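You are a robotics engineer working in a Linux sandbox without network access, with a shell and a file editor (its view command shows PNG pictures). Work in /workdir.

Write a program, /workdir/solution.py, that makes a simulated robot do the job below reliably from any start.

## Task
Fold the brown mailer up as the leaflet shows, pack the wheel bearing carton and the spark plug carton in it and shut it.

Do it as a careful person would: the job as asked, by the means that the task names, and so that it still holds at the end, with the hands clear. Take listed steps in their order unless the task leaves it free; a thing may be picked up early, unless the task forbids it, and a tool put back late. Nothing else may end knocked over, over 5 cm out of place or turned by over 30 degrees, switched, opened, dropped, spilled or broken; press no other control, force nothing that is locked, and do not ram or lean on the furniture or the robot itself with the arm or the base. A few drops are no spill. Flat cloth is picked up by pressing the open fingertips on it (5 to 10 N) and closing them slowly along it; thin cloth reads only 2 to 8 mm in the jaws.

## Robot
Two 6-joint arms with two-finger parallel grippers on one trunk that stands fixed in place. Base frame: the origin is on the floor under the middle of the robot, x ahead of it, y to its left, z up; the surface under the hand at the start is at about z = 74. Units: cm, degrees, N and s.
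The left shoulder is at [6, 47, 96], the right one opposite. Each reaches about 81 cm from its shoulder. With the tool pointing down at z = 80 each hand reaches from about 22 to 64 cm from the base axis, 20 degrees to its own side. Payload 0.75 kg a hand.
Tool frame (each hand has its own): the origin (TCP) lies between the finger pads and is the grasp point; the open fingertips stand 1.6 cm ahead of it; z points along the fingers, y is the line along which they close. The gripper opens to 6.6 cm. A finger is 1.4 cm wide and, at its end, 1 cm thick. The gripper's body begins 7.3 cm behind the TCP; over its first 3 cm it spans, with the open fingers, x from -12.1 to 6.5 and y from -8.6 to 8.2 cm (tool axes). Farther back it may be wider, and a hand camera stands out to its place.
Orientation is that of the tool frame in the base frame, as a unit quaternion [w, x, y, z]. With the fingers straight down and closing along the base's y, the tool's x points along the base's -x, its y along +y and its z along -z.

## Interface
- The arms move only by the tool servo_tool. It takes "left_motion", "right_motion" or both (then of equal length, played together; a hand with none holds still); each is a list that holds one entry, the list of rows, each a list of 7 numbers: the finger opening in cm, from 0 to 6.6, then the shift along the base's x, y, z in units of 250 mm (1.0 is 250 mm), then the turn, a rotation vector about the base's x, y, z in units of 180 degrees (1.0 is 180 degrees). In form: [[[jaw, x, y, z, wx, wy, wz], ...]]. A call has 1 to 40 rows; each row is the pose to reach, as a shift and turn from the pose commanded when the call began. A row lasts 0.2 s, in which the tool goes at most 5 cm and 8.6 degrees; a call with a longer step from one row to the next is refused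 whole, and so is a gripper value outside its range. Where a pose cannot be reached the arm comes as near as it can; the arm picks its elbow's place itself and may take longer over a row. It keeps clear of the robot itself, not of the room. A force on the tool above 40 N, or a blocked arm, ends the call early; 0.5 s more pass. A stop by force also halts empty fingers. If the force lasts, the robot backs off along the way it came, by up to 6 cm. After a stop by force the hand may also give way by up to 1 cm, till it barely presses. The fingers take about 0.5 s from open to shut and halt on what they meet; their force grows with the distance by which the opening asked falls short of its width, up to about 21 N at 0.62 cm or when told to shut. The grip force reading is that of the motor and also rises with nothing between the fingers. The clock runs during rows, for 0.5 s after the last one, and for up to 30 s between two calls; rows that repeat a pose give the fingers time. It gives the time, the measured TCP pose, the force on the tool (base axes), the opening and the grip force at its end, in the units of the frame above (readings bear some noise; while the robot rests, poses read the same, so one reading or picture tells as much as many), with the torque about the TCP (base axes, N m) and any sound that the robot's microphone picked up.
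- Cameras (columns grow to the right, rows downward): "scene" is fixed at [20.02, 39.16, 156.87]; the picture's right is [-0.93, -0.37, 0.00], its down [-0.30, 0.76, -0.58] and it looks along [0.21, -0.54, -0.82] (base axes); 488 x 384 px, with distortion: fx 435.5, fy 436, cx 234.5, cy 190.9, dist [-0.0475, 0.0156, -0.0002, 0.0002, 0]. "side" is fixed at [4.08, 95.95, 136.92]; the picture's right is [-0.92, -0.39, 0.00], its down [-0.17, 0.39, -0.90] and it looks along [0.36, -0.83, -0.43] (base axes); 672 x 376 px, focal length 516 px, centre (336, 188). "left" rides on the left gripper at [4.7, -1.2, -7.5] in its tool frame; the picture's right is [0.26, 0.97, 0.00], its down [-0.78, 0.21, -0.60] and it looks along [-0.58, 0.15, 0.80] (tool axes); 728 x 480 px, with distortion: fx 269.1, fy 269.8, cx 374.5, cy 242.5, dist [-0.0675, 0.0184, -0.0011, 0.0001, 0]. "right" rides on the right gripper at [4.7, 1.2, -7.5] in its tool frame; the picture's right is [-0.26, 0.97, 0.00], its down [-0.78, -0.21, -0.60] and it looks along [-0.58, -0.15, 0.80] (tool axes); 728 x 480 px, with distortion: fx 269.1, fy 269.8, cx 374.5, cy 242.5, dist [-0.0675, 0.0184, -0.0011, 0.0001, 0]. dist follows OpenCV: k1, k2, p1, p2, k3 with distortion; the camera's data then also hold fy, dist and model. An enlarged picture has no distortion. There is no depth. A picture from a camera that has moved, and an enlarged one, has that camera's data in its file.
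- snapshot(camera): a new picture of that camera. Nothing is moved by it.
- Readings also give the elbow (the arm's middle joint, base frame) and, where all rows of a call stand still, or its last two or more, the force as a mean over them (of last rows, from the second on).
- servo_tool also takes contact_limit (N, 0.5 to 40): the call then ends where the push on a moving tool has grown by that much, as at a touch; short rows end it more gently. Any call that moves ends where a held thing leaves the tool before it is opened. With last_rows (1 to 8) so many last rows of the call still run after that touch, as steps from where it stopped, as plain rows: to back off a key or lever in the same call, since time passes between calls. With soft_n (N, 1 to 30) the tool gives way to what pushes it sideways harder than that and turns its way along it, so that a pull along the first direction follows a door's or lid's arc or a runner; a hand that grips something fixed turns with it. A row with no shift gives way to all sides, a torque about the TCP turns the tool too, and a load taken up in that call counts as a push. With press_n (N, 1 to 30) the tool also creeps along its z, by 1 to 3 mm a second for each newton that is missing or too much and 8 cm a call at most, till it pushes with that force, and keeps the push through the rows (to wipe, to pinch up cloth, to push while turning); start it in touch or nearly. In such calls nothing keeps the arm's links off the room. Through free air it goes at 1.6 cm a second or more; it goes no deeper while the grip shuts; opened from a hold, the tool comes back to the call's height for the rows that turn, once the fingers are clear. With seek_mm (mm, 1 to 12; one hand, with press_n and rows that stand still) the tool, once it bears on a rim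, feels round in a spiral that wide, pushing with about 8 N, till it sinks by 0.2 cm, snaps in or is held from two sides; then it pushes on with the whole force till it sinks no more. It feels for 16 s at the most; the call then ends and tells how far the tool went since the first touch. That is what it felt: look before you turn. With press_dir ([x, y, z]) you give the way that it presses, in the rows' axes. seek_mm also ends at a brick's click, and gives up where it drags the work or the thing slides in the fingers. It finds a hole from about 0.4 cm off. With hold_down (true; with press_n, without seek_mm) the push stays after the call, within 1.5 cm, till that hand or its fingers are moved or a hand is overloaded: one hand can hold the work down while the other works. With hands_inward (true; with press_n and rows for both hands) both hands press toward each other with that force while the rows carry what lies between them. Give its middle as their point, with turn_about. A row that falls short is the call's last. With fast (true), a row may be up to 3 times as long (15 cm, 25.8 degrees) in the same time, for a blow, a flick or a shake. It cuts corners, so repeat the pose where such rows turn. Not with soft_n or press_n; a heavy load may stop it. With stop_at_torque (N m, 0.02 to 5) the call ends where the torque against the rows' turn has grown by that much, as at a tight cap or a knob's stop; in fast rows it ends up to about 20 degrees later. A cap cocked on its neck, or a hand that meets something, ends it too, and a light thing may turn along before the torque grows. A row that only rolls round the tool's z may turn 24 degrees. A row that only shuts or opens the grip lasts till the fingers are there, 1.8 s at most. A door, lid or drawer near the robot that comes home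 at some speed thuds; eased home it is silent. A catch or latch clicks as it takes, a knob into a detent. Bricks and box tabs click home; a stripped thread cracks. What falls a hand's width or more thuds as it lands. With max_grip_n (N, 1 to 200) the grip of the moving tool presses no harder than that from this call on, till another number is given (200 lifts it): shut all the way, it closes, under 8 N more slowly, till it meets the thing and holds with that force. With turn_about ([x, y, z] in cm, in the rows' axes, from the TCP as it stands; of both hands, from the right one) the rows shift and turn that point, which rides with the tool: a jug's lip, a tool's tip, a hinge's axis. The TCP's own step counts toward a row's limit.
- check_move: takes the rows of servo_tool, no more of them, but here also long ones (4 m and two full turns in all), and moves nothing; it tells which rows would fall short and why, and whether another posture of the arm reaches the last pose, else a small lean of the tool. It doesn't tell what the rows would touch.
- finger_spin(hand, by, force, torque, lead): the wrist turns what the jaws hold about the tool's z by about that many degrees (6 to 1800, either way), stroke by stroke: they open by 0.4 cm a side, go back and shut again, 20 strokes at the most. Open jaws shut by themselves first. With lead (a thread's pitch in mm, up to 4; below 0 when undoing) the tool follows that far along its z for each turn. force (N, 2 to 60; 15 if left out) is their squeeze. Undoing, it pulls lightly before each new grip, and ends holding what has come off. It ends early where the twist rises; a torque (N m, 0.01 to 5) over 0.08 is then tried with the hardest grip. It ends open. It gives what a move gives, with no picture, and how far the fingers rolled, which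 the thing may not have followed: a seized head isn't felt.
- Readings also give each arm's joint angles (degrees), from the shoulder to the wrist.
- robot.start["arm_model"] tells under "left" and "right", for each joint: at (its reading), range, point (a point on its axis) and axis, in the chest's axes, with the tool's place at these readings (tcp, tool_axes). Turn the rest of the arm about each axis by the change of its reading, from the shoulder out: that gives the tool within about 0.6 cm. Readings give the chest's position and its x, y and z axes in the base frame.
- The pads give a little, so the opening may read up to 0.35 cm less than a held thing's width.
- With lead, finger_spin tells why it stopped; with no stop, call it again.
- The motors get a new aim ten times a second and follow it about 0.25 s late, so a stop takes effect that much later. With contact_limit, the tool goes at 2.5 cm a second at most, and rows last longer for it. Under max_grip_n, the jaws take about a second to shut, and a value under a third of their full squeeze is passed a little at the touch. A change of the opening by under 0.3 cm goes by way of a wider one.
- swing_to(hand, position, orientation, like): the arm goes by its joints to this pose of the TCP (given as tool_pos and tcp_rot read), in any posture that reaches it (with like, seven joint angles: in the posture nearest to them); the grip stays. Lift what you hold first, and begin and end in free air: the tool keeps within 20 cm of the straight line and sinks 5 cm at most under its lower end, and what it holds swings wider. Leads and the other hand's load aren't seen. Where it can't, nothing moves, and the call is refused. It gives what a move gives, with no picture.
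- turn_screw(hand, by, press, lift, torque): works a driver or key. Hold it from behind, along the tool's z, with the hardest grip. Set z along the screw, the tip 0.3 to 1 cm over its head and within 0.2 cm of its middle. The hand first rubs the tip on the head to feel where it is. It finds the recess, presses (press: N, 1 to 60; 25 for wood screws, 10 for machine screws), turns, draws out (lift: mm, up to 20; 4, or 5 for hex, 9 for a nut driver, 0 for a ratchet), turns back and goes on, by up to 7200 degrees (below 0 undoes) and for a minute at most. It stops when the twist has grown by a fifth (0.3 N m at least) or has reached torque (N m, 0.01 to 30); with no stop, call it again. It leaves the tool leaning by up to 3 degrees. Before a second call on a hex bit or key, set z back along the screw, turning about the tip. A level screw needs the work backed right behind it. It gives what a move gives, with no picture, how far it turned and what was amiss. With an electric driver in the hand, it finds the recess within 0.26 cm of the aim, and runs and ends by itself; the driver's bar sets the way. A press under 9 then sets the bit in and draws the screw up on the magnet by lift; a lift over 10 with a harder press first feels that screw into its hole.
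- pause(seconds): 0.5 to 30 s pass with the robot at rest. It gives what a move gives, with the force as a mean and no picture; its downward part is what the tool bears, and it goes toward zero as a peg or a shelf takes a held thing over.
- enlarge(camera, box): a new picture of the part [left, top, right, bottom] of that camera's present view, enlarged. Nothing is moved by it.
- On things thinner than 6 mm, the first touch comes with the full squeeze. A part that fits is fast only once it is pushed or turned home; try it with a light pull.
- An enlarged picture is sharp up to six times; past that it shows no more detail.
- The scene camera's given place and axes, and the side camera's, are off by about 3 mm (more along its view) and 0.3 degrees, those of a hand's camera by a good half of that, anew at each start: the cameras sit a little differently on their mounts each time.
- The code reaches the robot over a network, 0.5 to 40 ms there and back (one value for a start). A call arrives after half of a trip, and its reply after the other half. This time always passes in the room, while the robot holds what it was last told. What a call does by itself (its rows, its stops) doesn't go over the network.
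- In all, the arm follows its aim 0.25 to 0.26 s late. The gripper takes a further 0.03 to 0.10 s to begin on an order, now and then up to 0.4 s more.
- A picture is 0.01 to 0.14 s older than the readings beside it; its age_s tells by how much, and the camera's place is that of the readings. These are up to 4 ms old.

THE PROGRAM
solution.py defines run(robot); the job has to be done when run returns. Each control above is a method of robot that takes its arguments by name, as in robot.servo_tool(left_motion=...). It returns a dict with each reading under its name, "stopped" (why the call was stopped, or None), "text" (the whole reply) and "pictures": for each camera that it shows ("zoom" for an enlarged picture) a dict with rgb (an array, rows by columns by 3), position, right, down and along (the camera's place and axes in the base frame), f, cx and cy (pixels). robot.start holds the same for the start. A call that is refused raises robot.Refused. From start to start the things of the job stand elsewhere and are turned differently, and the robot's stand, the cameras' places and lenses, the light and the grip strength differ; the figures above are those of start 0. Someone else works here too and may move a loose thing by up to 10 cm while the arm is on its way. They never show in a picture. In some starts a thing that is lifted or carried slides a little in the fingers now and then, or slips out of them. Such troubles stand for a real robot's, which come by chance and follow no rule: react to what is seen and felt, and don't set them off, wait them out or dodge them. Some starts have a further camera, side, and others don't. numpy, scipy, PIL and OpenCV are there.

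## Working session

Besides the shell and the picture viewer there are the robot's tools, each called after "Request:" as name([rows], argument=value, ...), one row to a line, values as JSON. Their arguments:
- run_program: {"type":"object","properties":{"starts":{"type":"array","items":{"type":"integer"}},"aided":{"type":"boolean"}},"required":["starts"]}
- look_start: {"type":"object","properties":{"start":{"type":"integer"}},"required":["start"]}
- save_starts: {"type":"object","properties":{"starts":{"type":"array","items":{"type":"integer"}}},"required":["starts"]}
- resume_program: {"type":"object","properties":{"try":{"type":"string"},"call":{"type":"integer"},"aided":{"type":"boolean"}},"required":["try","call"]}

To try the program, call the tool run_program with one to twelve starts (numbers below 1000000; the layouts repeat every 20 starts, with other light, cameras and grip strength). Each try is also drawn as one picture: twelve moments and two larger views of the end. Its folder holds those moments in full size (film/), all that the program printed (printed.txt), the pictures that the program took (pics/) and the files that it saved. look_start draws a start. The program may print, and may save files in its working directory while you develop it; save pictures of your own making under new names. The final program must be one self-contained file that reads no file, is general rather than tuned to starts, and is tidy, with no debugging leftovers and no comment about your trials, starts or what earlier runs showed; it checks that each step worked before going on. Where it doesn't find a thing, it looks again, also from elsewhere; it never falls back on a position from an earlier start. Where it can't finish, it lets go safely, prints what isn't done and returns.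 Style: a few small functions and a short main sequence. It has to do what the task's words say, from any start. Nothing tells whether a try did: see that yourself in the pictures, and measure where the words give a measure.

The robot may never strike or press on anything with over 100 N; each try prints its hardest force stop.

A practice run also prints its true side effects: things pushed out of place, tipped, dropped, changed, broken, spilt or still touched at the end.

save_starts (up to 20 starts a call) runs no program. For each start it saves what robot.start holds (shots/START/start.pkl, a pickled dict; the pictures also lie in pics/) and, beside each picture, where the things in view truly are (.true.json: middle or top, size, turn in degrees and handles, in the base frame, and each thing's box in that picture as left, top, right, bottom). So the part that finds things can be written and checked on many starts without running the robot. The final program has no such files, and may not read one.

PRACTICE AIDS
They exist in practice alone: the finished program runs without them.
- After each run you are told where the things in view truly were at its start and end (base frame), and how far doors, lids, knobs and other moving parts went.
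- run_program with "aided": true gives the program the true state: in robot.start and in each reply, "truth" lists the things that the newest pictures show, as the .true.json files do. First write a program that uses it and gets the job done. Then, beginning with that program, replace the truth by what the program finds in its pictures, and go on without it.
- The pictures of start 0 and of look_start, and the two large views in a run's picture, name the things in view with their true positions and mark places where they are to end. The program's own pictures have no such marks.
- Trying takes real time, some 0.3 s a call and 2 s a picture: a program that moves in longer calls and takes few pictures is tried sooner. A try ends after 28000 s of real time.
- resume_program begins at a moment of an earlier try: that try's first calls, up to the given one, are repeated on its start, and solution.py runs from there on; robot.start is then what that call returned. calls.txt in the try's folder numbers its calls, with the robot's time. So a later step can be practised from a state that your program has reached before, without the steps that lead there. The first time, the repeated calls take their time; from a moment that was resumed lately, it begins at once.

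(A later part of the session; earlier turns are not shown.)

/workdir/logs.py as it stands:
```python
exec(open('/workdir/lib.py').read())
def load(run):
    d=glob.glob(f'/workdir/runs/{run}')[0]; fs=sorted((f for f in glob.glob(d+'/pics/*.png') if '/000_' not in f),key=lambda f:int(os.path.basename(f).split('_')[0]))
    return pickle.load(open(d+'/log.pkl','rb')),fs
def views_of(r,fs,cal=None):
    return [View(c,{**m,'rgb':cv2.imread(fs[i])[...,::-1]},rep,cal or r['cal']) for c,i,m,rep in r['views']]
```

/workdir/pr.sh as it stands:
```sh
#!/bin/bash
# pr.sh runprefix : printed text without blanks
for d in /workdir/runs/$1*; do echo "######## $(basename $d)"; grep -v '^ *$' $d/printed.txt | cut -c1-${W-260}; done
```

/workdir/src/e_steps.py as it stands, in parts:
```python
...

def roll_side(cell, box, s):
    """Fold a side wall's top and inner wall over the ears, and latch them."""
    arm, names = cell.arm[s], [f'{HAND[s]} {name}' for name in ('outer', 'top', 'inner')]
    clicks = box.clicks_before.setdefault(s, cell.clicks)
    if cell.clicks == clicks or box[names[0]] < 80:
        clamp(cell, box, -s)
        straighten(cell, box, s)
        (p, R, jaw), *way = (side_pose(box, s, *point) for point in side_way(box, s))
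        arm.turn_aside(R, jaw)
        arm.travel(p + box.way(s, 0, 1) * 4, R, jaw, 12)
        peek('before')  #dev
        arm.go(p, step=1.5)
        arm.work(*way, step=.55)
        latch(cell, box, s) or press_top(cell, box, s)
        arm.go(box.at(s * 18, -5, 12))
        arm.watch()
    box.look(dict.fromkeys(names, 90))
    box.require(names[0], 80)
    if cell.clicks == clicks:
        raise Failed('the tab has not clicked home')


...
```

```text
truly, at the end (base frame, cm): brown mailer middle [37.1, -3.9, 74.1], turned -91.0 degrees; wheel bearing carton middle [53.9, -27.2, 74.8], turned -90.0 degrees; brown mailer inside top [37.5, -3.9, 74.2], turned -91.0 degrees; spark plug carton middle [28.2, -27.0, 75.0], turned -180.0 degrees; brown mailer right lid wing middle [41.4, -13.9, 84.5], turned to 1.0 degrees (shut 90.0, open 0.0); brown mailer tuck flap middle [41.4, -3.9, 91.6], turned to -0.0 degrees (shut 90.0, open 0.0); brown mailer left lid wing middle [41.6, 6.0, 84.5], turned to 2.7 degrees (shut 90.0, open 0.0); brown mailer left inner wall middle [37.3, 7.0, 81.8], turned to 5.6 degrees (shut 90.0, open 0.0); brown mailer right front ear middle [34.1, -12.7, 77.0], turned to 75.2 degrees (shut 90.0, open 0.0); brown mailer left wall top middle [37.3, 8.3, 78.9], turned to 57.8 degrees (shut 90.0, open 0.0); brown mailer lid middle [41.6, -3.9, 84.5], turned to 1.3 degrees (shut 90.0, open 0.0); brown mailer right back ear middle [39.6, -12.2, 76.9], turned to 90.6 degrees (shut 90.0, open 0.0); brown mailer right inner wall middle [36.9, -21.7, 74.2], turned to -0.1 degrees (shut 90.0, open 0.0); brown mailer right wall top middle [37.0, -18.6, 74.2], turned to 0.5 degrees (shut 90.0, open 0.0); brown mailer right outer wall middle [37.0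, -15.4, 74.1], turned to 0.5 degrees (shut 90.0, open 0.0); brown mailer left outer wall middle [37.3, 6.5, 76.4], turned to 51.4 degrees (shut 90.0, open 0.0)
truly, parts that move: brown mailer right inner wall turns from 90 (shut) to 0 (open) degrees: -0 at the start, -0.1 to -0 on the way, -0.1 at the end; brown mailer right wall top turns from 90 (shut) to 0 (open) degrees: -0 at the start, -0 to 1 on the way, 0.5 at the end; brown mailer right front ear turns from 90 (shut) to 0 (open) degrees: -0 at the start, -5.4 to 132.4 on the way, 75.2 at the end; brown mailer right outer wall turns from 90 (shut) to 0 (open) degrees: -0 at the start, -1.8 to 3.7 on the way, 0.5 at the end; brown mailer left front ear turns from 90 (shut) to 0 (open) degrees: -0 at the start, -4.4 to 153.8 on the way, 88.5 at the end; brown mailer front wall turns from 90 (shut) to 0 (open) degrees: 0 at the start, 0 to 142 on the way, 84.9 at the end; brown mailer left outer wall turns from 90 (shut) to 0 (open) degrees: -0 at the start, -1.4 to 91 on the way, 51.4 at the end; brown mailer left wall top turns from 90 (shut) to 0 (open) degrees: -0 at the start, -0.2 to 102.1 on the way, 57.8 at the end
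aring carton'], pack ['spark plug carton'], fold_tuck [-1], fold_wing [-1], fold_wing [1], shut []

start 30: the program ran to its end; ended at 1640 s after 1034 calls; force stops 4, the hardest at 40 N; side effects: none; picture: runs/052_start30/film.png
truly, at the start (base frame, cm): brown mailer middle [36.8, 2.5, 74.1], turned 112.0 degrees; wheel bearing carton middle [51.7, -25.5, 74.8], turned 101.0 degrees; brown mailer inside top [36.4, 2.3, 74.2], turned 112.0 degrees; spark plug carton middle [45.1, -29.8, 75.0], turned -110.0 degrees; brown mailer right outer wall middle [32.4, 13.2, 74.1], turned to -0.0 degrees (shut 90.0, open 0.0); brown mailer right wall top middle [31.2, 16.1, 74.1], turned to -0.0 degrees (shut 90.0, open 0.0); brown mailer right front ear middle [39.7, 14.8, 74.1], turned to -0.0 degrees (shut 90.0, open 0.0); brown mailer right back ear middle [26.1, 9.3, 74.1], turned to 0.0 degrees (shut 90.0, open 0.0); brown mailer right inner wall middle [30.1, 19.0, 74.1], turned to -0.0 degrees (shut 90.0, open 0.0); brown mailer front wall middle [43.7, 5.3, 74.1], turned to 0.0 degrees (shut 90.0, open 0.0); brown mailer back wall middle [29.8, -0.3, 74.1], turned to -0.0 degrees (shut 90.0, open 0.0); brown mailer left inner wall middle [43.5, -14.0, 74.1], turned to -0.0 degrees (shut 90.0, open 0.0); brown mailer right lid wing middle [19.1, 6.0, 74.1], turned to 0.0 degrees (shut 90.0, open 0.0); brown mailer lid middle [22.9, -3.1, 74.1], turned to -0.0 degrees (shut 90.0, open 0.0); brown mailer left wall top middle [42.3, -11.1, 74.1], turned to -0.0 degrees (shut 90.0, open 0.0); brown mailer left outer wall middle [41.1, -8.2, 74.1], turned to -0.0 degrees (shut 90.0, open 0.0)
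truly, at the end (base frame, cm): wheel bearing carton middle [37.5, -3.3, 75.0], turned -89.0 degrees; spark plug carton middle [39.5, 3.6, 75.2], turned -82.0 degrees; brown mailer left wall top middle [37.6, 9.4, 80.0], turned to 90.4 degrees (shut 90.0, open 0.0); brown mailer right wall top middle [37.9, -7.4, 80.0], turned to 89.9 degrees (shut 90.0, open 0.0); brown mailer left outer wall middle [37.6, 9.6, 77.1], turned to 89.5 degrees (shut 90.0, open 0.0); brown mailer left front ear middle [34.6, 9.3, 77.1], turned to 89.3 degrees (shut 90.0, open 0.0); brown mailer left lid wing middle [37.7, 8.6, 77.6], turned to 93.9 degrees (shut 90.0, open 0.0); brown mailer left inner wall middle [37.6, 9.1, 77.1], turned to 88.9 degrees (shut 90.0, open 0.0); brown mailer left back ear middle [40.2, 9.4, 76.8], turned to 89.4 degrees (shut 90.0, open 0.0); brown mailer right front ear middle [34.9, -7.4, 77.1], turned to 89.7 degrees (shut 90.0, open 0.0); brown mailer right outer wall middle [37.9, -7.6, 77.1], turned to 89.5 degrees (shut 90.0, open 0.0); brown mailer right lid wing middle [38.0, -6.7, 77.6], turned to 90.0 degrees (shut 90.0, open 0.0); brown mailer right inner wall middle [37.9, -7.1, 77.1], turned to 89.4 degrees (shut 90.0, open 0.0); brown mailer lid middle [37.8, 1.0, 79.8], turned to 92.1 degrees (shut 90.0, open 0.0); folded work t-shirt middle [45.2, 40.5, 76.9], turned -89.0 degrees; brown mailer tuck flap middle [33.3, 0.9, 76.9], turned to 87.3 degrees (shut 90.0, open 0.0)
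truly, parts that move: brown mailer right outer wall turns from 90 (shut) to 0 (open) degrees: -0 at the start, -1.5 to 104.8 on the way, 89.5 at the end; brown mailer right wall top turns from 90 (shut) to 0 (open) degrees: -0 at the start, -0 to 122.6 on the way, 89.9 at the end; brown mailer right front ear turns from 90 (shut) to 0 (open) degrees: -0 at the start, -5.8 to 172 on the way, 89.7 at the end; brown mailer right back ear turns from 90 (shut) to 0 (open) degrees: 0 at the start, -13.4 to 171.7 on the way, 89.4 at the end; brown mailer right inner wall turns from 90 (shut) to 0 (open) degrees: -0 at the start, -3.2 to 107.7 on the way, 89.4 at the end; brown mailer front wall turns from 90 (shut) to 0 (open) degrees: 0 at the start, 0 to 142.2 on the way, 82.3 at the end; brown mailer back wall turns from 90 (shut) to 0 (open) degrees: -0 at the start, -0.6 to 152.6 on the way, 90.5 at the end; brown mailer left inner wall turns from 90 (shut) to 0 (open) degrees: -0 at the start, -0.1 to 107.9 on the way, 88.9 at the end
92 x=37.7 
  look a95 t1640 [] lid=87 Ltop=81 Lfe=76 x=37.2 !Lfe=89
The mailer is packed and shut.

start 31: the program ran to its end; ended at 1251 s after 798 calls; force stops 0; side effects: none; picture: runs/052_start31/film.png
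truly, at the start (base frame, cm): brown mailer middle [33.5, 6.5, 74.1], turned -157.0 degrees; wheel bearing carton middle [52.8, -19.2, 74.8], turned -123.0 degrees; brown mailer inside top [33.6, 6.1, 74.2], turned -157.0 degrees; spark plug carton middle [22.8, -23.7, 75.0], turned -111.0 degrees; brown mailer front wall middle [30.5, 13.4, 74.1], turned to 0.0 degrees (shut 90.0, open 0.0); brown mailer left front ear middle [40.0, 17.3, 74.1], turned to -0.0 degrees (shut 90.0, open 0.0); brown mailer left outer wall middle [44.1, 11.1, 74.1], turned to -0.0 degrees (shut 90.0, open 0.0); brown mailer right front ear middle [21.1, 9.2, 74.1], turned to -0.0 degrees (shut 90.0, open 0.0); brown mailer back wall middle [36.4, -0.4, 74.1], turned to -0.0 degrees (shut 90.0, open 0.0); brown mailer left wall top middle [47.0, 12.3, 74.1], turned to -0.0 degrees (shut 90.0, open 0.0); brown mailer right outer wall middle [22.8, 2.0, 74.1], turned to -0.0 degrees (shut 90.0, open 0.0); brown mailer left back ear middle [45.8, 3.8, 74.1], turned to 0.0 degrees (shut 90.0, open 0.0); brown mailer left inner wall middle [49.9, 13.5, 74.1], turned to -0.0 degrees (shut 90.0, open 0.0); brown mailer tuck flap middle [42.2, -13.8, 74.1], turned to -0.0 degrees (shut 90.0, open 0.0); brown mailer right wall top middle [19.9, 0.7, 74.1], turned to -0.0 degrees (shut 90.0, open 0.0); brown mailer right back ear middle [26.9, -4.3, 74.1], turned to 0.0 degrees (shut 90.0, open 0.0)
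truly, at the end (base frame, cm): wheel bearing carton middle [36.2, -3.3, 75.0], turned 3.0 degrees; spark plug carton middle [38.6, 3.5, 75.2], turned 95.0 degrees; brown mailer left wall top middle [36.4, 9.4, 80.0], turned to 91.6 degrees (shut 90.0, open 0.0); brown mailer right wall top middle [36.9, -7.4, 80.0], turned to 89.6 degrees (shut 90.0, open 0.0); brown mailer left outer wall middle [36.3, 9.6, 77.1], turned to 89.5 degrees (shut 90.0, open 0.0); brown mailer left lid wing middle [36.4, 8.6, 77.6], turned to 93.0 degrees (shut 90.0, open 0.0); brown mailer left front ear middle [33.4, 9.3, 77.1], turned to 89.3 degrees (shut 90.0, open 0.0); brown mailer left inner wall middle [36.4, 9.1, 77.1], turned to 87.6 degrees (shut 90.0, open 0.0); brown mailer left back ear middle [38.9, 9.4, 76.8], turned to 89.4 degrees (shut 90.0, open 0.0); brown mailer right front ear middle [33.9, -7.5, 77.1], turned to 89.3 degrees (shut 90.0, open 0.0); brown mailer right outer wall middle [36.9, -7.6, 77.1], turned to 89.5 degrees (shut 90.0, open 0.0); brown mailer right lid wing middle [36.9, -6.7, 77.6], turned to 90.7 degrees (shut 90.0, open 0.0); brown mailer right inner wall middle [36.9, -7.1, 77.1], turned to 89.7 degrees (shut 90.0, open 0.0); brown mailer right back ear middle [39.4, -7.3, 76.8], turned to 89.4 degrees (shut 90.0, open 0.0); brown mailer lid middle [36.6, 1.0, 79.8], turned to 91.4 degrees (shut 90.0, open 0.0); brown mailer tuck flap middle [32.2, 0.9, 76.9], turned to 88.0 degrees (shut 90.0, open 0.0)
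truly, parts that move: brown mailer front wall turns from 90 (shut) to 0 (open) degrees: 0 at the start, 0 to 142.1 on the way, 82.7 at the end; brown mailer left front ear turns from 90 (shut) to 0 (open) degrees: -0 at the start, -4.6 to 153.4 on the way, 89.3 at the end; brown mailer left outer wall turns from 90 (shut) to 0 (open) degrees: -0 at the start, -1.4 to 90.4 on the way, 89.5 at the end; brown mailer right front ear turns from 90 (shut) to 0 (open) degrees: -0 at the start, -5.6 to 154.7 on the way, 89.3 at the end; brown mailer back wall turns from 90 (shut) to 0 (open) degrees: -0 at the start, -0.5 to 151.1 on the way, 91.2 at the end; brown mailer left wall top turns from 90 (shut) to 0 (open) degrees: -0 at the start, -0 to 103 on the way, 91.6 at the end; brown mailer right outer wall turns from 90 (shut) to 0 (open) degrees: -0 at the start, -0.6 to 90.6 on the way, 89.5 at the end; brown mailer left back ear turns from 90 (shut) to 0 (open) degrees: 0 at the start, -25.3 to 147.9 on the way, 89.4 at the end
 [l0.4/6N/j6.6] tuck=88 lid=91 
  look a97 t1251 [] lid=86 Ltop=83 
The mailer is packed and shut.

start 34: the program ran to its end; ended at 1205 s after 709 calls; force stops 1, the hardest at 40 N; side effects: none; picture: runs/052_start34/film.png
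truly, at the start (base frame, cm): brown mailer middle [33.1, 4.8, 74.1], turned -128.0 degrees; wheel bearing carton middle [49.6, -16.5, 74.9], turned -70.0 degrees; brown mailer inside top [33.4, 4.5, 74.2], turned -128.0 degrees; spark plug carton middle [40.9, -24.7, 75.0], turned 162.0 degrees; brown mailer right lid wing middle [38.7, -12.3, 74.1], turned to 0.0 degrees (shut 90.0, open 0.0); brown mailer right back ear middle [32.5, -7.9, 74.1], turned to 0.0 degrees (shut 90.0, open 0.0); brown mailer front wall middle [27.2, 9.4, 74.1], turned to -0.0 degrees (shut 90.0, open 0.0); brown mailer right inner wall middle [22.0, -9.2, 74.1], turned to -0.0 degrees (shut 90.0, open 0.0); brown mailer right wall top middle [24.0, -6.8, 74.1], turned to -0.0 degrees (shut 90.0, open 0.0); brown mailer right front ear middle [20.9, 1.3, 74.1], turned to 0.0 degrees (shut 90.0, open 0.0); brown mailer right outer wall middle [25.9, -4.3, 74.1], turned to 0.0 degrees (shut 90.0, open 0.0); brown mailer lid middle [44.9, -4.6, 74.1], turned to 0.0 degrees (shut 90.0, open 0.0); brown mailer tuck flap middle [50.4, -9.0, 74.1], turned to -0.0 degrees (shut 90.0, open 0.0); brown mailer back wall middle [39.0, 0.1, 74.1], turned to -0.0 degrees (shut 90.0, open 0.0); brown mailer left front ear middle [33.8, 17.4, 74.1], turned to -0.0 degrees (shut 90.0, open 0.0); brown mailer left outer wall middle [40.3, 13.8, 74.1], turned to -0.0 degrees (shut 90.0, open 0.0)
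truly, at the end (base frame, cm): brown mailer middle [37.3, 0.3, 74.1], turned -89.0 degrees; wheel bearing carton middle [36.7, -4.1, 75.0], turned 90.0 degrees; brown mailer inside top [37.7, 0.3, 74.2], turned -89.0 degrees; spark plug carton middle [39.0, 2.8, 75.2], turned -88.0 degrees; brown mailer left wall top middle [37.1, 8.7, 80.0], turned to 90.5 degrees (shut 90.0, open 0.0); brown mailer right wall top middle [37.5, -8.1, 80.0], turned to 88.6 degrees (shut 90.0, open 0.0); brown mailer left outer wall middle [37.1, 8.9, 77.1], turned to 89.5 degrees (shut 90.0, open 0.0); brown mailer left lid wing middle [37.2, 7.9, 77.6], turned to 92.4 degrees (shut 90.0, open 0.0); brown mailer left front ear middle [34.1, 8.6, 77.1], turned to 89.3 degrees (shut 90.0, open 0.0); brown mailer left inner wall middle [37.1, 8.4, 77.1], turned to 88.7 degrees (shut 90.0, open 0.0); brown mailer left back ear middle [39.7, 8.7, 76.8], turned to 89.4 degrees (shut 90.0, open 0.0); brown mailer right front ear middle [34.5, -8.1, 77.1], turned to 89.3 degrees (shut 90.0, open 0.0); brown mailer right outer wall middle [37.5, -8.3, 77.1], turned to 89.5 degrees (shut 90.0, open 0.0); brown mailer right lid wing middle [37.5, -7.4, 77.6], turned to 92.4 degrees (shut 90.0, open 0.0); brown mailer right inner wall middle [37.4, -7.8, 77.1], turned to 90.7 degrees (shut 90.0, open 0.0); brown mailer right back ear middle [40.0, -8.0, 76.8], turned to 89.4 degrees (shut 90.0, open 0.0)
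truly, parts that move: brown mailer right lid wing turns from 90 (shut) to 0 (open) degrees: 0 at the start, -12.7 to 154.4 on the way, 92.4 at the end; brown mailer right back ear turns from 90 (shut) to 0 (open) degrees: 0 at the start, -13.4 to 144.4 on the way, 89.4 at the end; brown mailer front wall turns from 90 (shut) to 0 (open) degrees: -0 at the start, -0 to 142.2 on the way, 82.5 at the end; brown mailer right inner wall turns from 90 (shut) to 0 (open) degrees: -0 at the start, -0 to 108.4 on the way, 90.7 at the end; brown mailer right wall top turns from 90 (shut) to 0 (open) degrees: -0 at the start, -0 to 90.9 on the way, 88.6 at the end; brown mailer right front ear turns from 90 (shut) to 0 (open) degrees: 0 at the start, -5.7 to 154.4 on the way, 89.3 at the end; brown mailer right outer wall turns from 90 (shut) to 0 (open) degrees: 0 at the start, -0.8 to 90.4 on the way, 89.5 at the end; brown mailer lid turns from 90 (shut) to 0 (open) degrees: 0 at the start, -5.5 to 91.4 on the way, 91.4 at the end
73 [l0.4/8N/j6.5] lid=91 tuck=88 x=37.3 
  look a97 t1205 [] y=0.8 
The mailer is packed and shut.

start 37: the program ran to its end; ended at 1181 s after 716 calls; force stops 0; side effects: none; picture: runs/052_start37/film.png
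truly, at the start (base frame, cm): brown mailer middle [42.1, 11.3, 74.1], turned -159.0 degrees; wheel bearing carton middle [41.1, -21.5, 74.8], turned -74.0 degrees; brown mailer inside top [42.3, 11.0, 74.2], turned -159.0 degrees; spark plug carton middle [31.9, -21.0, 75.0], turned -16.0 degrees; brown mailer right lid wing middle [38.3, -6.2, 74.1], turned to 0.0 degrees (shut 90.0, open 0.0); brown mailer right back ear middle [35.2, 0.8, 74.1], turned to 0.0 degrees (shut 90.0, open 0.0); brown mailer right wall top middle [28.4, 6.0, 74.1], turned to -0.0 degrees (shut 90.0, open 0.0); brown mailer right outer wall middle [31.4, 7.2, 74.1], turned to -0.0 degrees (shut 90.0, open 0.0); brown mailer right inner wall middle [25.5, 4.9, 74.1], turned to -0.0 degrees (shut 90.0, open 0.0); brown mailer right front ear middle [29.9, 14.5, 74.1], turned to -0.0 degrees (shut 90.0, open 0.0); brown mailer tuck flap middle [50.1, -9.3, 74.1], turned to -0.0 degrees (shut 90.0, open 0.0); brown mailer lid middle [47.5, -2.6, 74.1], turned to -0.0 degrees (shut 90.0, open 0.0); brown mailer front wall middle [39.4, 18.4, 74.1], turned to 0.0 degrees (shut 90.0, open 0.0); brown mailer back wall middle [44.9, 4.3, 74.1], turned to -0.0 degrees (shut 90.0, open 0.0); brown mailer left lid wing middle [56.8, 0.9, 74.1], turned to 0.0 degrees (shut 90.0, open 0.0); brown mailer left front ear middle [49.1, 21.9, 74.1], turned to -0.0 degrees (shut 90.0, open 0.0)
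truly, at the end (base frame, cm): brown mailer middle [37.5, 1.2, 74.1], turned -88.0 degrees; wheel bearing carton middle [36.9, -3.2, 75.0], turned 91.0 degrees; brown mailer inside top [37.9, 1.2, 74.2], turned -88.0 degrees; spark plug carton middle [40.7, 3.2, 75.3], turned 90.0 degrees; brown mailer left wall top middle [37.2, 9.6, 80.0], turned to 87.3 degrees (shut 90.0, open 0.0); brown mailer right wall top middle [37.7, -7.2, 80.0], turned to 92.0 degrees (shut 90.0, open 0.0); brown mailer left outer wall middle [37.2, 9.8, 77.1], turned to 89.5 degrees (shut 90.0, open 0.0); brown mailer left lid wing middle [37.3, 8.9, 77.6], turned to 91.7 degrees (shut 90.0, open 0.0); brown mailer left front ear middle [34.2, 9.5, 77.1], turned to 89.3 degrees (shut 90.0, open 0.0); brown mailer left inner wall middle [37.2, 9.3, 77.1], turned to 92.0 degrees (shut 90.0, open 0.0); brown mailer left back ear middle [39.7, 9.7, 76.8], turned to 89.4 degrees (shut 90.0, open 0.0); brown mailer right front ear middle [34.8, -7.2, 77.1], turned to 89.3 degrees (shut 90.0, open 0.0); brown mailer right outer wall middle [37.7, -7.4, 77.1], turned to 89.5 degrees (shut 90.0, open 0.0); brown mailer right lid wing middle [37.8, -6.4, 77.6], turned to 92.5 degrees (shut 90.0, open 0.0); brown mailer right inner wall middle [37.7, -6.9, 77.1], turned to 87.3 degrees (shut 90.0, open 0.0); brown mailer right back ear middle [40.3, -7.1, 76.8], turned to 89.4 degrees (shut 90.0, open 0.0)
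truly, parts that move: brown mailer right lid wing turns from 90 (shut) to 0 (open) degrees: 0 at the start, -12.8 to 154.6 on the way, 92.5 at the end; brown mailer right back ear turns from 90 (shut) to 0 (open) degrees: 0 at the start, -13.2 to 140.1 on the way, 89.4 at the end; brown mailer right wall top turns from 90 (shut) to 0 (open) degrees: -0 at the start, -0 to 96.3 on the way, 92 at the end; brown mailer right outer wall turns from 90 (shut) to 0 (open) degrees: -0 at the start, -1.2 to 90.3 on the way, 89.5 at the end; brown mailer right inner wall turns from 90 (shut) to 0 (open) degrees: -0 at the start, -0 to 108.5 on the way, 87.3 at the end; brown mailer right front ear turns from 90 (shut) to 0 (open) degrees: -0 at the start, -5.8 to 153.8 on the way, 89.3 at the end; brown mailer tuck flap turns from 90 (shut) to 0 (open) degrees: -0 at the start, -1.9 to 110.8 on the way, 88.1 at the end; brown mailer lid turns from 90 (shut) to 0 (open) degrees: -0 at the start, -1.8 to 91.4 on the way, 91.4 at the end
ed t1149 [l0.3/6N/j6.5] tuck=88 lid=91 
  look a93 t1180 [] lid=87 
The mailer is packed and shut.

start 38: the program ran to its end; ended at 1108 s after 629 calls; force stops 0; side effects: none; picture: runs/052_start38/film.png
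truly, at the start (base frame, cm): brown mailer middle [33.3, -0.6, 74.1], turned -94.0 degrees; wheel bearing carton middle [47.2, -22.3, 74.8], turned 144.0 degrees; brown mailer inside top [33.7, -0.7, 74.2], turned -94.0 degrees; spark plug carton middle [37.2, -27.1, 75.0], turned 60.0 degrees; brown mailer left outer wall middle [34.0, 10.9, 74.1], turned to -0.0 degrees (shut 90.0, open 0.0); brown mailer left back ear middle [41.3, 9.2, 74.1], turned to 0.0 degrees (shut 90.0, open 0.0); brown mailer back wall middle [40.8, -1.1, 74.1], turned to -0.0 degrees (shut 90.0, open 0.0); brown mailer left wall top middle [34.2, 14.1, 74.1], turned to -0.0 degrees (shut 90.0, open 0.0); brown mailer right inner wall middle [32.1, -18.4, 74.1], turned to -0.0 degrees (shut 90.0, open 0.0); brown mailer left front ear middle [26.6, 10.2, 74.1], turned to -0.0 degrees (shut 90.0, open 0.0); brown mailer front wall middle [25.8, -0.1, 74.1], turned to 0.0 degrees (shut 90.0, open 0.0); brown mailer left inner wall middle [34.5, 17.2, 74.1], turned to -0.0 degrees (shut 90.0, open 0.0); brown mailer right wall top middle [32.3, -15.3, 74.1], turned to -0.0 degrees (shut 90.0, open 0.0); brown mailer right back ear middle [39.9, -11.4, 74.1], turned to 0.0 degrees (shut 90.0, open 0.0); brown mailer right lid wing middle [47.6, -11.5, 74.1], turned to 0.0 degrees (shut 90.0, open 0.0); brown mailer left lid wing middle [48.9, 8.3, 74.1], turned to 0.0 degrees (shut 90.0, open 0.0)
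truly, at the end (base frame, cm): brown mailer middle [36.7, 1.1, 74.1], turned -89.0 degrees; wheel bearing carton middle [35.6, -3.5, 75.0], turned -90.0 degrees; brown mailer inside top [37.1, 1.1, 74.2], turned -89.0 degrees; spark plug carton middle [38.1, 3.4, 75.2], turned 98.0 degrees; brown mailer left wall top middle [36.5, 9.4, 80.0], turned to 86.6 degrees (shut 90.0, open 0.0); brown mailer right wall top middle [36.9, -7.3, 80.0], turned to 84.8 degrees (shut 90.0, open 0.0); brown mailer left outer wall middle [36.5, 9.7, 77.1], turned to 89.5 degrees (shut 90.0, open 0.0); brown mailer left lid wing middle [36.6, 8.7, 77.6], turned to 91.7 degrees (shut 90.0, open 0.0); brown mailer left front ear middle [33.5, 9.4, 77.1], turned to 89.3 degrees (shut 90.0, open 0.0); brown mailer left inner wall middle [36.5, 9.2, 77.2], turned to 92.7 degrees (shut 90.0, open 0.0); brown mailer left back ear middle [39.1, 9.5, 76.8], turned to 89.4 degrees (shut 90.0, open 0.0); brown mailer right front ear middle [33.9, -7.4, 77.1], turned to 89.3 degrees (shut 90.0, open 0.0); brown mailer right outer wall middle [36.9, -7.5, 77.1], turned to 89.6 degrees (shut 90.0, open 0.0); brown mailer right lid wing middle [36.9, -6.6, 77.6], turned to 91.5 degrees (shut 90.0, open 0.0); brown mailer right inner wall middle [36.9, -7.0, 77.2], turned to 94.4 degrees (shut 90.0, open 0.0); brown mailer right back ear middle [39.4, -7.2, 76.8], turned to 89.4 degrees (shut 90.0, open 0.0)
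truly, parts that move: brown mailer left outer wall turns from 90 (shut) to 0 (open) degrees: -0 at the start, -1 to 90.2 on the way, 89.5 at the end; brown mailer left back ear turns from 90 (shut) to 0 (open) degrees: 0 at the start, -27.6 to 147.6 on the way, 89.4 at the end; brown mailer back wall turns from 90 (shut) to 0 (open) degrees: -0 at the start, -0.6 to 152.2 on the way, 91.3 at the end; brown mailer left wall top turns from 90 (shut) to 0 (open) degrees: -0 at the start, -0 to 88.1 on the way, 86.6 at the end; brown mailer right inner wall turns from 90 (shut) to 0 (open) degrees: -0 at the start, -0.1 to 107.8 on the way, 94.4 at the end; brown mailer left front ear turns from 90 (shut) to 0 (open) degrees: -0 at the start, -3.7 to 154.2 on the way, 89.3 at the end; brown mailer front wall turns from 90 (shut) to 0 (open) degrees: 0 at the start, 0 to 141.2 on the way, 82.2 at the end; brown mailer left inner wall turns from 90 (shut) to 0 (open) degrees: -0 at the start, -0 to 108.4 on the way, 92.7 at the end
ed t1075 [l0.4/7N/j6.6] tuck=89 lid=90 
  look a98 t1107 [] lid=86 
The mailer is packed and shut.

start 39: the program ran to its end; ended at 1035 s after 621 calls; force stops 6, the hardest at 48 N; side effects: none; picture: runs/052_start39/film.png
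truly, at the start (base frame, cm): brown mailer middle [31.6, 7.1, 74.1], turned -100.0 degrees; wheel bearing carton middle [42.6, -21.5, 74.8], turned -89.0 degrees; brown mailer inside top [32.0, 7.0, 74.2], turned -100.0 degrees; spark plug carton middle [28.3, -24.4, 75.0], turned 108.0 degrees; brown mailer right inner wall middle [28.5, -10.5, 74.1], turned to -0.0 degrees (shut 90.0, open 0.0); brown mailer back wall middle [39.1, 5.8, 74.1], turned to -0.0 degrees (shut 90.0, open 0.0); brown mailer right wall top middle [29.1, -7.4, 74.1], turned to -0.0 degrees (shut 90.0, open 0.0); brown mailer front wall middle [24.2, 8.4, 74.1], turned to 0.0 degrees (shut 90.0, open 0.0); brown mailer right back ear middle [37.1, -4.4, 74.1], turned to 0.0 degrees (shut 90.0, open 0.0); brown mailer left back ear middle [40.7, 16.0, 74.1], turned to 0.0 degrees (shut 90.0, open 0.0); brown mailer left outer wall middle [33.6, 18.5, 74.1], turned to -0.0 degrees (shut 90.0, open 0.0); brown mailer right lid wing middle [44.7, -5.3, 74.1], turned to 0.0 degrees (shut 90.0, open 0.0); brown mailer lid middle [46.4, 4.5, 74.1], turned to -0.0 degrees (shut 90.0, open 0.0); brown mailer right outer wall middle [29.6, -4.3, 74.1], turned to -0.0 degrees (shut 90.0, open 0.0); brown mailer left front ear middle [26.2, 18.5, 74.1], turned to -0.0 degrees (shut 90.0, open 0.0); brown mailer left wall top middle [34.2, 21.6, 74.1], turned to -0.0 degrees (shut 90.0, open 0.0)
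truly, at the end (base frame, cm): brown mailer middle [38.0, -4.2, 74.1], turned -92.0 degrees; wheel bearing carton middle [54.3, -27.0, 74.8], turned -90.0 degrees; brown mailer inside top [38.4, -4.2, 74.2], turned -92.0 degrees; spark plug carton middle [28.3, -26.8, 75.0], turned 0.0 degrees; brown mailer right lid wing middle [42.1, -14.2, 84.5], turned to 2.8 degrees (shut 90.0, open 0.0); brown mailer tuck flap middle [42.4, -4.3, 91.6], turned to 0.0 degrees (shut 90.0, open 0.0); brown mailer right front ear middle [33.5, -14.3, 76.9], turned to 20.1 degrees (shut 90.0, open 0.0); brown mailer left lid wing middle [42.8, 5.6, 84.5], turned to 1.0 degrees (shut 90.0, open 0.0); brown mailer left inner wall middle [38.3, 6.7, 81.0], turned to 21.9 degrees (shut 90.0, open 0.0); brown mailer lid middle [42.5, -4.3, 84.5], turned to 1.4 degrees (shut 90.0, open 0.0); brown mailer right back ear middle [40.4, -12.7, 76.9], turned to 88.0 degrees (shut 90.0, open 0.0); brown mailer left wall top middle [38.4, 8.5, 78.5], turned to 60.9 degrees (shut 90.0, open 0.0); brown mailer right inner wall middle [37.4, -22.0, 74.2], turned to 0.5 degrees (shut 90.0, open 0.0); brown mailer right wall top middle [37.5, -18.9, 74.1], turned to 0.4 degrees (shut 90.0, open 0.0); brown mailer right outer wall middle [37.6, -15.7, 74.1], turned to 0.1 degrees (shut 90.0, open 0.0); brown mailer left outer wall middle [38.3, 6.5, 76.2], turned to 44.5 degrees (shut 90.0, open 0.0)
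truly, parts that move: brown mailer right inner wall turns from 90 (shut) to 0 (open) degrees: -0 at the start, -0 to 7.8 on the way, 0.5 at the end; brown mailer back wall turns from 90 (shut) to 0 (open) degrees: -0 at the start, -0.5 to 151.7 on the way, 89.8 at the end; brown mailer right wall top turns from 90 (shut) to 0 (open) degrees: -0 at the start, -0.2 to 8.5 on the way, 0.4 at the end; brown mailer front wall turns from 90 (shut) to 0 (open) degrees: 0 at the start, 0 to 140.9 on the way, 84.1 at the end; brown mailer right back ear turns from 90 (shut) to 0 (open) degrees: 0 at the start, -12.9 to 148.4 on the way, 88 at the end; brown mailer left back ear turns from 90 (shut) to 0 (open) degrees: 0 at the start, -27.1 to 149.7 on the way, 89.4 at the end; brown mailer left outer wall turns from 90 (shut) to 0 (open) degrees: -0 at the start, -0.9 to 90.9 on the way, 44.5 at the end; brown mailer right lid wing turns from 90 (shut) to 0 (open) degrees: 0 at the start, -11.2 to 81.5 on the way, 2.8 at the end
aring carton'], pack ['spark plug carton'], fold_tuck [-1], fold_wing [-1], fold_wing [1], shut []
```

```bash
cd /workdir; for d in runs/052_*; do echo "## $(basename $d)"; grep -v '^ *$' $d/printed.txt | grep -E '^[A-Za-z]' | cut -c1-90 | head -7 | tr '\n' '|' | sed 's/the force on the tool passed its limit//g; s/roll_side/RS/g'; echo; done; W=140 ./pr.sh 052_start21 | sed -n '/===== 7/,$p' | grep -v '\.\(pushed\|released\)' | sed -E 's/ +/ /g' | head -60
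```

```text
## 052_start20
FORCED no straightening|The mailer is packed and shut.|
## 052_start21
RS [-1]: the mailer is not seen well enough|RS [1]: the right outer crease stands at 3 degrees|RS [1]: the right outer crease stands at 3 degrees|RS [1]: the right outer crease stands at -1 degrees|RS [1]: the right outer crease stands at 1 degrees|RS [1]: the right outer crease stands at 2 degrees|Not done: RS [1], pack ['wheel bearing carton'], pack ['spark plug carton'], fold_t|
## 052_start22
RS [-1]: FORCED abort|RS [-1]: stopped in row 40 (left hand):  at 4|RS [-1]: stopped in row 2 (left hand):  at 46|RS [-1]: stopped in row 13 (left hand):  at 4|RS [1]: FORCED abort|RS [1]: stopped in row 40 (right hand):  at 4|RS [1]: stopped in row 2 (right hand):  at 51|
## 052_start25
RS [-1]: FORCED abort|RS [-1]: the tab has not clicked home|RS [-1]: stopped in row 2 (left hand):  at 49|RS [-1]: stopped in row 13 (left hand):  at 4|raise_side [1]: the mailer is not seen well enough|raise_side [1]: the right outer crease stands at 11 degrees|raise_side [1]: the right outer crease stands at 4 degrees|
## 052_start26
RS [-1]: FORCED abort|RS [-1]: stopped in row 2 (left hand):  at 49|RS [-1]: stopped in row 13 (left hand):  at 4|RS [-1]: stopped in row 3 (left hand):  at 40|RS [-1]: the left outer crease stands at 18 degrees|Not done: RS [-1], raise_side [1], RS [1], pack ['wheel bearing carton'], pa|
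## 052_start28
set_aside ['spark plug carton']: the carton is not in the fingers|RS [-1]: FORCED abort|RS [-1]: stopped in row 2 (left hand):  at 50|RS [-1]: stopped in row 2 (left hand):  at 42|RS [-1]: stopped in row 13 (left hand):  at 4|RS [-1]: stopped in row 3 (left hand):  at 46|Not done: RS [-1], raise_side [1], RS [1], pack ['wheel bearing carton'], pa|
## 052_start30
set_aside ['spark plug carton']: the carton is not in the fingers|RS [-1]: FORCED abort|RS [-1]: stopped in row 14 (left hand):  at 4|RS [1]: FORCED abort|RS [1]: the tab has not clicked home|The mailer is packed and shut.|
## 052_start31
set_aside ['spark plug carton']: the carton is not in the fingers|set_aside ['spark plug carton']: the carton is not in the fingers|set_aside ['spark plug carton']: the carton is not in the fingers|set_aside ['spark plug carton']: the carton is not in the fingers|RS [1]: the mailer is not seen well enough|The mailer is packed and shut.|
## 052_start34
raise_back []: stopped in row 9 (left hand):  at 40 |FORCED no straightening|The mailer is packed and shut.|
## 052_start37
set_aside ['wheel bearing carton']: the carton is not in the fingers|FORCED no straightening|The mailer is packed and shut.|
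## 052_start38
The mailer is packed and shut.|
## 052_start39
RS [-1]: FORCED abort|RS [-1]: stopped in row 1 (left hand):  at 48|RS [-1]: stopped in row 2 (left hand):  at 43|RS [-1]: stopped in row 4 (left hand):  at 40|RS [-1]: stopped in row 2 (left hand):  at 45|Not done: RS [-1], raise_side [1], RS [1], pack ['wheel bearing carton'], pa|
===== 7 fold_ear[1, 1] call 326 t501
 look a89 t534 [l0.9/10N/j0.1] Rbe=90 x=38.7 !Lbe=-13
===== 8 fold_ear[-1, -1] call 338 t534
 look a92 t547 [] x=38.2 !Lbe=-13 !Rbe=55
 look a89 t557 [r0.4/5N/j3.0] !Rbe=55
 look a87 t567 [r0.5/13N/j0.2] x=37.7 y=-3.9 !Rbe=55
 look a90 t600 [r0.5/12N/j0.2] Lfe=90 !Rbe=55
===== 9 fold_ear[-1, 1] call 374 t600
 look a91 t634 [r0.5/11N/j0.2] back=85 Lbe=90 !Rbe=55
===== 10 raise_side[-1] call 386 t634
 look a89 t669 [r0.5/11N/j0.2] Lout=48 !Rbe=55
===== 11 roll_side[-1] call 399 t669
 look a91 t693 [r0.5/11N/j0.2] Ltop=-0 Rbe=90 !Rbe=55
 # way 15
 .before t700 [l0.2/6N/j0.0 r0.5/9N/j0.2] Ltop=4 Rbe=55 
 TEXT t716 ['heard: click']
 .down 12 t716 [l1.3/25N/j0.7 r0.5/10N/j0.2] Ltop=90 Linn=91 Lout=90 back=83 
 look a49 t725 [r0.5/11N/j0.2] front=71 back=90 tuck=-23 Rbe=90 x=39.0 yaw=-94 e1.0,-0.0,-3 !Rbe=55 !front=86 !back=83
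roll_side [-1]: the mailer is not seen well enough
 look a72 t740 [] front=84 back=83 tuck=6 Lwin=25 x=38.1 yaw=-92 !Lwin=0 !Rbe=55
===== 11 roll_side[-1] call 443 t740
 look a95 t740 [] Lwin=0 !Rbe=55
===== 12 raise_side[1] call 447 t740
 look a95 t752 [l0.2/4N/j3.0] 
 look a93 t761 [l0.7/14N/j0.1] x=37.8 y=0.9 yaw=-90 !Rbe=55
 look a74 t796 [l0.7/10N/j0.1] Rout=44 !Rbe=55
===== 13 roll_side[1] call 475 t796
 look a72 t820 [l0.7/10N/j0.1] tuck=1 Rtop=-28 Rbe=88 Rwin=4 !Rbe=55
 # way 15
 .before t827 [l0.7/10N/j0.1 r0.3/7N/j0.0] Rtop=45 Rwin=10 
 .down 12 t842 [l0.7/11N/j0.1 r1.4/24N/j0.2] Rout=2 Rbe=55 front=89 
 .down 20 t848 [l0.7/11N/j0.1 r2.1/29N/j0.2] y=1.3 
 .top pressed t855 [l0.7/12N/j0.1 r0.1/5N/j0.0] 
 .top pressed t860 [l0.7/11N/j0.1 r1.0/12N/j0.0] 
 look a73 t869 [l0.7/10N/j0.1] back=87 Ltop=85 Rtop=-30 Rinn=77 Rbe=88 Rwin=4 y=0.9 !Rbe=55
roll_side [1]: the right outer crease stands at 3 degrees
 look a94 t883 [] Lfe=83 Rout=8 Rwin=11 !Rtop=45 !Rbe=55 !Rinn=-0
===== 13 roll_side[1] call 535 t883
 look a93 t893 [l0.1/4N/j3.0] !Rbe=55
 look a83 t899 [l0.7/15N/j0.2] front=94 !Rbe=55
 look a79 t923 [l0.7/12N/j0.2] front=94 Lfe=83 Rinn=73 Rbe=88 !Rbe=55
 # way 15
 .before t929 [l0.7/11N/j0.2 r0.2/6N/j0.0] Rtop=45 Lfe=89 Rinn=-0 front=88 
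 .down 12 t944 [l0.7/10N/j0.2 r1.5/21N/j0.2] Rout=2 Rbe=55 
 .down 20 t950 [l0.7/11N/j0.2 r2.0/31N/j0.1] x=37.7 y=1.3 
 .top pressed t957 [l0.7/12N/j0.2 r0.2/5N/j0.0] 
 .top pressed t962 [l0.7/12N/j0.2 r1.1/12N/j0.0] 
 look a76 t970 [l0.7/12N/j0.2] front=94 Lfe=83 Rtop=34 Rinn=10 Rbe=88 y=0.9 !Rbe=55
roll_side [1]: the right outer crease stands at 3 degrees
 look a96 t985 [] Ltop=79 y=1.4 
===== 13 roll_side[1] call 608 t985
 look a92 t996 [l0.2/5N/j3.0] front=89 !Rbe=55
 look a80 t1003 [l0.7/14N/j0.1] front=94 y=0.9 !Rbe=55
 look a79 t1027 [l0.7/10N/j0.1] front=94 Ltop=78 Lfe=83 Rinn=10 Rfe=90 Rbe=87 !Rbe=55
 # way 15
 .before t1033 [l0.7/10N/j0.1 r0.4/7N/j0.0] Ltop=88 Rtop=44 Lfe=89 Rinn=-0 front=89 
 .down 12 t1049 [l0.7/9N/j0.1 r1.6/21N/j0.2] Rbe=55 
 .down 20 t1055 [l0.7/9N/j0.1 r2.1/36N/j0.2] y=1.2 
 .top pressed t1062 [l0.7/8N/j0.1 r0.1/6N/j0.0] 
 .top pressed t1066 [l0.7/9N/j0.1 r1.0/14N/j0.0] 
```

```bash
cd /workdir; cat dev2/et.py; W=140 ./pr.sh 052_start21 | sed -n '/===== 5/,/===== 8/p'; W=170 ./pr.sh 052_start31 | sed -n '/===== 1 /,/===== 3/p' | sed -E 's/ +/ /g';  W=170 ./pr.sh 052_start34 | sed -n '/===== 5 /,/===== 6/p' | sed -E 's/ +/ /g'
```

```text
exec(open('/workdir/logs.py').read())
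def profiles(view, state, name, angles):
    free = (EDGE_PANEL == [*PANELS].index(name)) & (abs(EDGE[:, 0]) > 8.8) & (abs(EDGE[:, 1]) > 5.2)
    def contrast(angle):
        T = place({**state, name: angle})[name]
        at, ahead = (view.project(apply(T, EDGE[free] + d * ALONG[free])) for d in (0, .05))
        normal = (ahead - at)[:, ::-1] * [1, -1] / norm(ahead - at)[:, None]
        line=at[:, None] + normal[:, None] * np.arange(-4, 5)[:, None]
        sh=np.log(sample(view.rgb, line).sum(-1) + 30); sh[sample(view.robot,line)>.5]=np.nan
        return sh
    return A([contrast(a) for a in angles])
angles=np.arange(-10,125,3); D=[]
for d in sorted(glob.glob('/workdir/runs/049*')):
    run=os.path.basename(d); L,fs=load(run)
    if run[-2:]=='32': continue
    for s in (1,-1):
        rs=[r for r in L if r['kind']=='look' and r['step']==f'fold_ears[{s}]']
        for r in rs[-2:]:
            vs=views_of(r,fs)
            for e in ('front','back'):
                n=f'{HAND[s]} {e} ear'
                D.append((run[-2:],n,r['true'][n],{v.camera if v.camera not in SIDE else 'hand':profiles(v,r['found'],n,angles) for v in vs}))
pickle.dump((angles,D),open('/tmp/ears.pkl','wb'))
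===== 5 raise_back[] call 254 t341
  look a96 t341 []  
  look a97 t349 [l0.1/6N/j0.0]  
  look a93 t384 [r0.4/7N/j0.1] back=132 lid=9 Rwin=-11 x=35.0 y=-0.6 
  .both t397 [l0.8/15N/j0.0 r0.4/4N/j0.1] lid=0 back=140 
  .pressed t401 [l0.9/13N/j0.0 r0.3/15N/j4.0] Lbe=-8 Rwin=1 back=146 
  look a88 t451 [] front=75 back=90 Lbe=1 !Lbe=-13 !Rbe=-13
===== 6 fold_ear[1, -1] call 301 t451
  look a85 t461 [l0.0/6N/j3.0]  !Lbe=-13
  look a83 t468 [l0.9/18N/j0.1] front=86 x=37.9 y=0.8 !Lbe=-13
  look a85 t501 [l0.9/10N/j0.1] Rfe=90 x=38.3 !Lbe=-13
===== 7 fold_ear[1, 1] call 326 t501
  look a89 t534 [l0.9/10N/j0.1] Rbe=90 x=38.7 !Lbe=-13
===== 8 fold_ear[-1, -1] call 338 t534
===== 1 set_aside['wheel bearing carton'] call 36 t55
 carton wheel [ 53.27 -18.9 ] err [0.07 0.3 ] 1 z 74.8 
 carton spark [ 23.28 -23.77] err [ 0.09 -0.06] 2 z 75.0 
 carton wheel [ 53.22 -19.05] err [0.02 0.15] -1 z 74.8 
 # gripped wheel bearing carton 4.2
===== 2 set_aside['spark plug carton'] call 52 t80
 carton wheel [ 54.62 -26.88] err [0.12 0.22] -1 z 74.8 
 carton spark [ 23.28 -23.78] err [ 0.09 -0.08] 2 z 75.0 
 carton spark [ 23.27 -23.83] err [ 0.07 -0.13] 1 z 75.0 
 TEXT t90 ["right hand out of reach, approached as far as the arm can: row 3 (row 3: the arm would meet the robot's body; short by 2.1 cm and 1.0 degrees)"]
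 TEXT t90 ["right hand out of reach, approached as far as the arm can: row 2 (row 2: the arm would meet the robot's body; short by 1.0 cm and 0.0 degrees)"]
 TEXT t91 ["right hand out of reach, approached as far as the arm can: row 1 (row 1: the arm would meet the robot's body; short by 2.4 cm and 1.0 degrees)"]
 TEXT t92 ["right hand out of reach, approached as far as the arm can: row 1 (row 1: the arm would meet the robot's body; short by 2.5 cm and 0.0 degrees)"]
 TEXT t92 ["right hand out of reach, approached as far as the arm can: row 1 (row 1: the arm would meet the robot's body; short by 2.6 cm and 0.0 degrees)"]
 TEXT t94 ["right hand out of reach, approached as far as the arm can: row 2 (row 2: the arm would meet the robot's body; short by 2.3 cm and 0.0 degrees)"]
 # gripped spark plug carton 0.0
set_aside ['spark plug carton']: the carton is not in the fingers
 look a97 t109 [] x=33.9 y=6.5 yaw=-157 
===== 2 set_aside['spark plug carton'] call 81 t109
 carton wheel [ 54.62 -26.88] err [0.12 0.22] -1 z 74.8 
 carton spark [ 23.28 -23.77] err [ 0.09 -0.06] 2 z 75.0 
 carton spark [ 23.22 -23.83] err [ 0.02 -0.13] 0 z 75.0 
 TEXT t117 ["right hand out of reach, approached as far as the arm can: row 3 (row 3: the arm would meet the robot's body; short by 2.0 cm and 1.0 degrees)"]
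 TEXT t118 ["right hand out of reach, approached as far as the arm can: row 3 (row 3: the arm would meet the robot's body; short by 0.8 cm and 0.0 degrees)"]
 TEXT t119 ["right hand out of reach, approached as far as the arm can: row 1 (row 1: the arm would meet the robot's body; short by 1.6 cm and 0.0 degrees)"]
 TEXT t120 ["right hand out of reach, approached as far as the arm can: row 1 (row 1: the arm would meet the robot's body; short by 1.5 cm and 1.0 degrees)"]
 TEXT t120 ["right hand out of reach, approached as far as the arm can: row 1 (row 1: the arm would meet the robot's body; short by 1.6 cm and 1.0 degrees)"]
 TEXT t121 ["right hand out of reach, approached as far as the arm can: row 2 (row 2: the arm would meet the robot's body; short by 1.6 cm and 0.0 degrees)"]
 # gripped spark plug carton 0.0
set_aside ['spark plug carton']: the carton is not in the fingers
 look a97 t131 [] 
===== 2 set_aside['spark plug carton'] call 106 t131
 carton wheel [ 54.62 -26.88] err [0.12 0.22] -1 z 74.8 
 carton spark [ 23.28 -23.77] err [ 0.09 -0.06] 2 z 75.0 
 carton spark [ 23.23 -23.83] err [ 0.04 -0.13] 0 z 75.0 
 TEXT t140 ["right hand out of reach, approached as far as the arm can: row 3 (row 3: the arm would meet the robot's body; short by 1.9 cm and 1.0 degrees)"]
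 TEXT t140 ["right hand out of reach, approached as far as the arm can: row 2 (row 2: the arm would meet the robot's body; short by 1.0 cm and 0.0 degrees)"]
 TEXT t141 ["right hand out of reach, approached as far as the arm can: row 1 (row 1: the arm would meet the robot's body; short by 2.5 cm and 0.0 degrees)"]
 TEXT t142 ["right hand out of reach, approached as far as the arm can: row 1 (row 1: the arm would meet the robot's body; short by 2.5 cm and 0.0 degrees)"]
 TEXT t142 ["right hand out of reach, approached as far as the arm can: row 1 (row 1: the arm would meet the robot's body; short by 2.6 cm and 0.0 degrees)"]
 TEXT t143 ["right hand out of reach, approached as far as the arm can: row 2 (row 2: the arm would meet the robot's body; short by 2.3 cm and 0.0 degrees)"]
 # gripped spark plug carton 0.01
set_aside ['spark plug carton']: the carton is not in the fingers
 look a98 t153 [] 
===== 2 set_aside['spark plug carton'] call 131 t153
 carton wheel [ 54.62 -26.88] err [0.12 0.22] -1 z 74.8 
 carton spark [ 23.28 -23.77] err [ 0.09 -0.06] 2 z 75.0 
 carton spark [ 23.23 -23.83] err [ 0.04 -0.13] 1 z 75.0 
 TEXT t162 ["right hand out of reach, approached as far as the arm can: row 3 (row 3: the arm would meet the robot's body; short by 2.0 cm and 0.0 degrees)"]
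 TEXT t162 ["right hand out of reach, approached as far as the arm can: row 1 (row 1: the arm would meet the robot's body; short by 0.4 cm and 0.0 degrees)"]
 TEXT t163 ["right hand out of reach, approached as far as the arm can: row 1 (row 1: the arm would meet the robot's body; short by 2.5 cm and 1.0 degrees)"]
 TEXT t164 ["right hand out of reach, approached as far as the arm can: row 1 (row 1: the arm would meet the robot's body; short by 2.3 cm and 0.0 degrees)"]
 TEXT t164 ["right hand out of reach, approached as far as the arm can: row 1 (row 1: the arm would meet the robot's body; short by 2.5 cm and 0.0 degrees)"]
 TEXT t165 ["right hand out of reach, approached as far as the arm can: row 2 (row 2: the arm would meet the robot's body; short by 2.1 cm and 0.0 degrees)"]
 # gripped spark plug carton 0.0
set_aside ['spark plug carton']: the carton is not in the fingers
 look a97 t175 [] 
===== 2 set_aside['spark plug carton'] call 156 t175
 carton wheel [ 54.57 -26.88] err [0.07 0.22] -1 z 74.8 
 carton spark [ 23.28 -23.77] err [ 0.09 -0.06] 2 z 75.0 
 carton spark [ 23.28 -23.83] err [ 0.09 -0.13] 1 z 75.0 
 TEXT t184 ["right hand out of reach, approached as far as the arm can: row 3 (row 3: the arm would meet the robot's body; short by 1.8 cm and 0.0 degrees)"]
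 TEXT t184 ["right hand out of reach, approached as far as the arm can: row 2 (row 2: the arm would meet the robot's body; short by 1.0 cm and 0.0 degrees)"]
 TEXT t185 ["right hand out of reach, approached as far as the arm can: row 1 (row 1: the arm would meet the robot's body; short by 2.4 cm and 0.0 degrees)"]
 TEXT t186 ["right hand out of reach, approached as far as the arm can: row 1 (row 1: the arm would meet the robot's body; short by 2.5 cm and 1.0 degrees)"]
 TEXT t187 ["right hand out of reach, approached as far as the arm can: row 1 (row 1: the arm would meet the robot's body; short by 0.5 cm and 1.0 degrees)"]
 # gripped spark plug carton 2.07
===== 3 align[0.8] call 175 t196
===== 5 raise_back[] call 224 t318
 look a97 t318 [] 
 look a95 t323 [l0.1/15N/j0.0 r0.3/16N/j0.0] 
 look a96 t333 [l0.1/8N/j0.0 r0.4/8N/j0.0] x=35.9 y=-0.3 
 # heights 0.14 0.06
 look a96 t340 [l0.4/6N/j0.0 r0.4/7N/j0.0] Rfe=-1 
 TEXT t359 ['stopped in row 9 (left hand): the force on the tool passed its limit at 40 N (the readings are from after the stop); the commanded pose is now the measured 
raise_back []: stopped in row 9 (left hand): the force on the tool passed its limit at 40 N (the readings are from after the stop); the commanded pose is now the measured
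 look a94 t382 [] x=35.3 
===== 5 raise_back[] call 267 t382
 look a93 t382 [] 
 look a87 t390 [l0.4/6N/j0.0] 
 look a97 t426 [r0.4/6N/j0.1] back=133 lid=8 Rwin=-11 y=-0.8 
 .both t438 [l0.7/18N/j0.0 r0.4/4N/j0.1] lid=-2 back=141 y=-1.6 
 .pressed t441 [l0.9/11N/j0.0 r0.2/13N/j4.0] front=79 Lbe=-10 Rwin=0 back=147 
 look a85 t492 [] back=91 Lbe=0 Rbe=-15 x=34.5 y=-1.1 !Lbe=-13
===== 6 fold_ear[1, -1] call 316 t492
```

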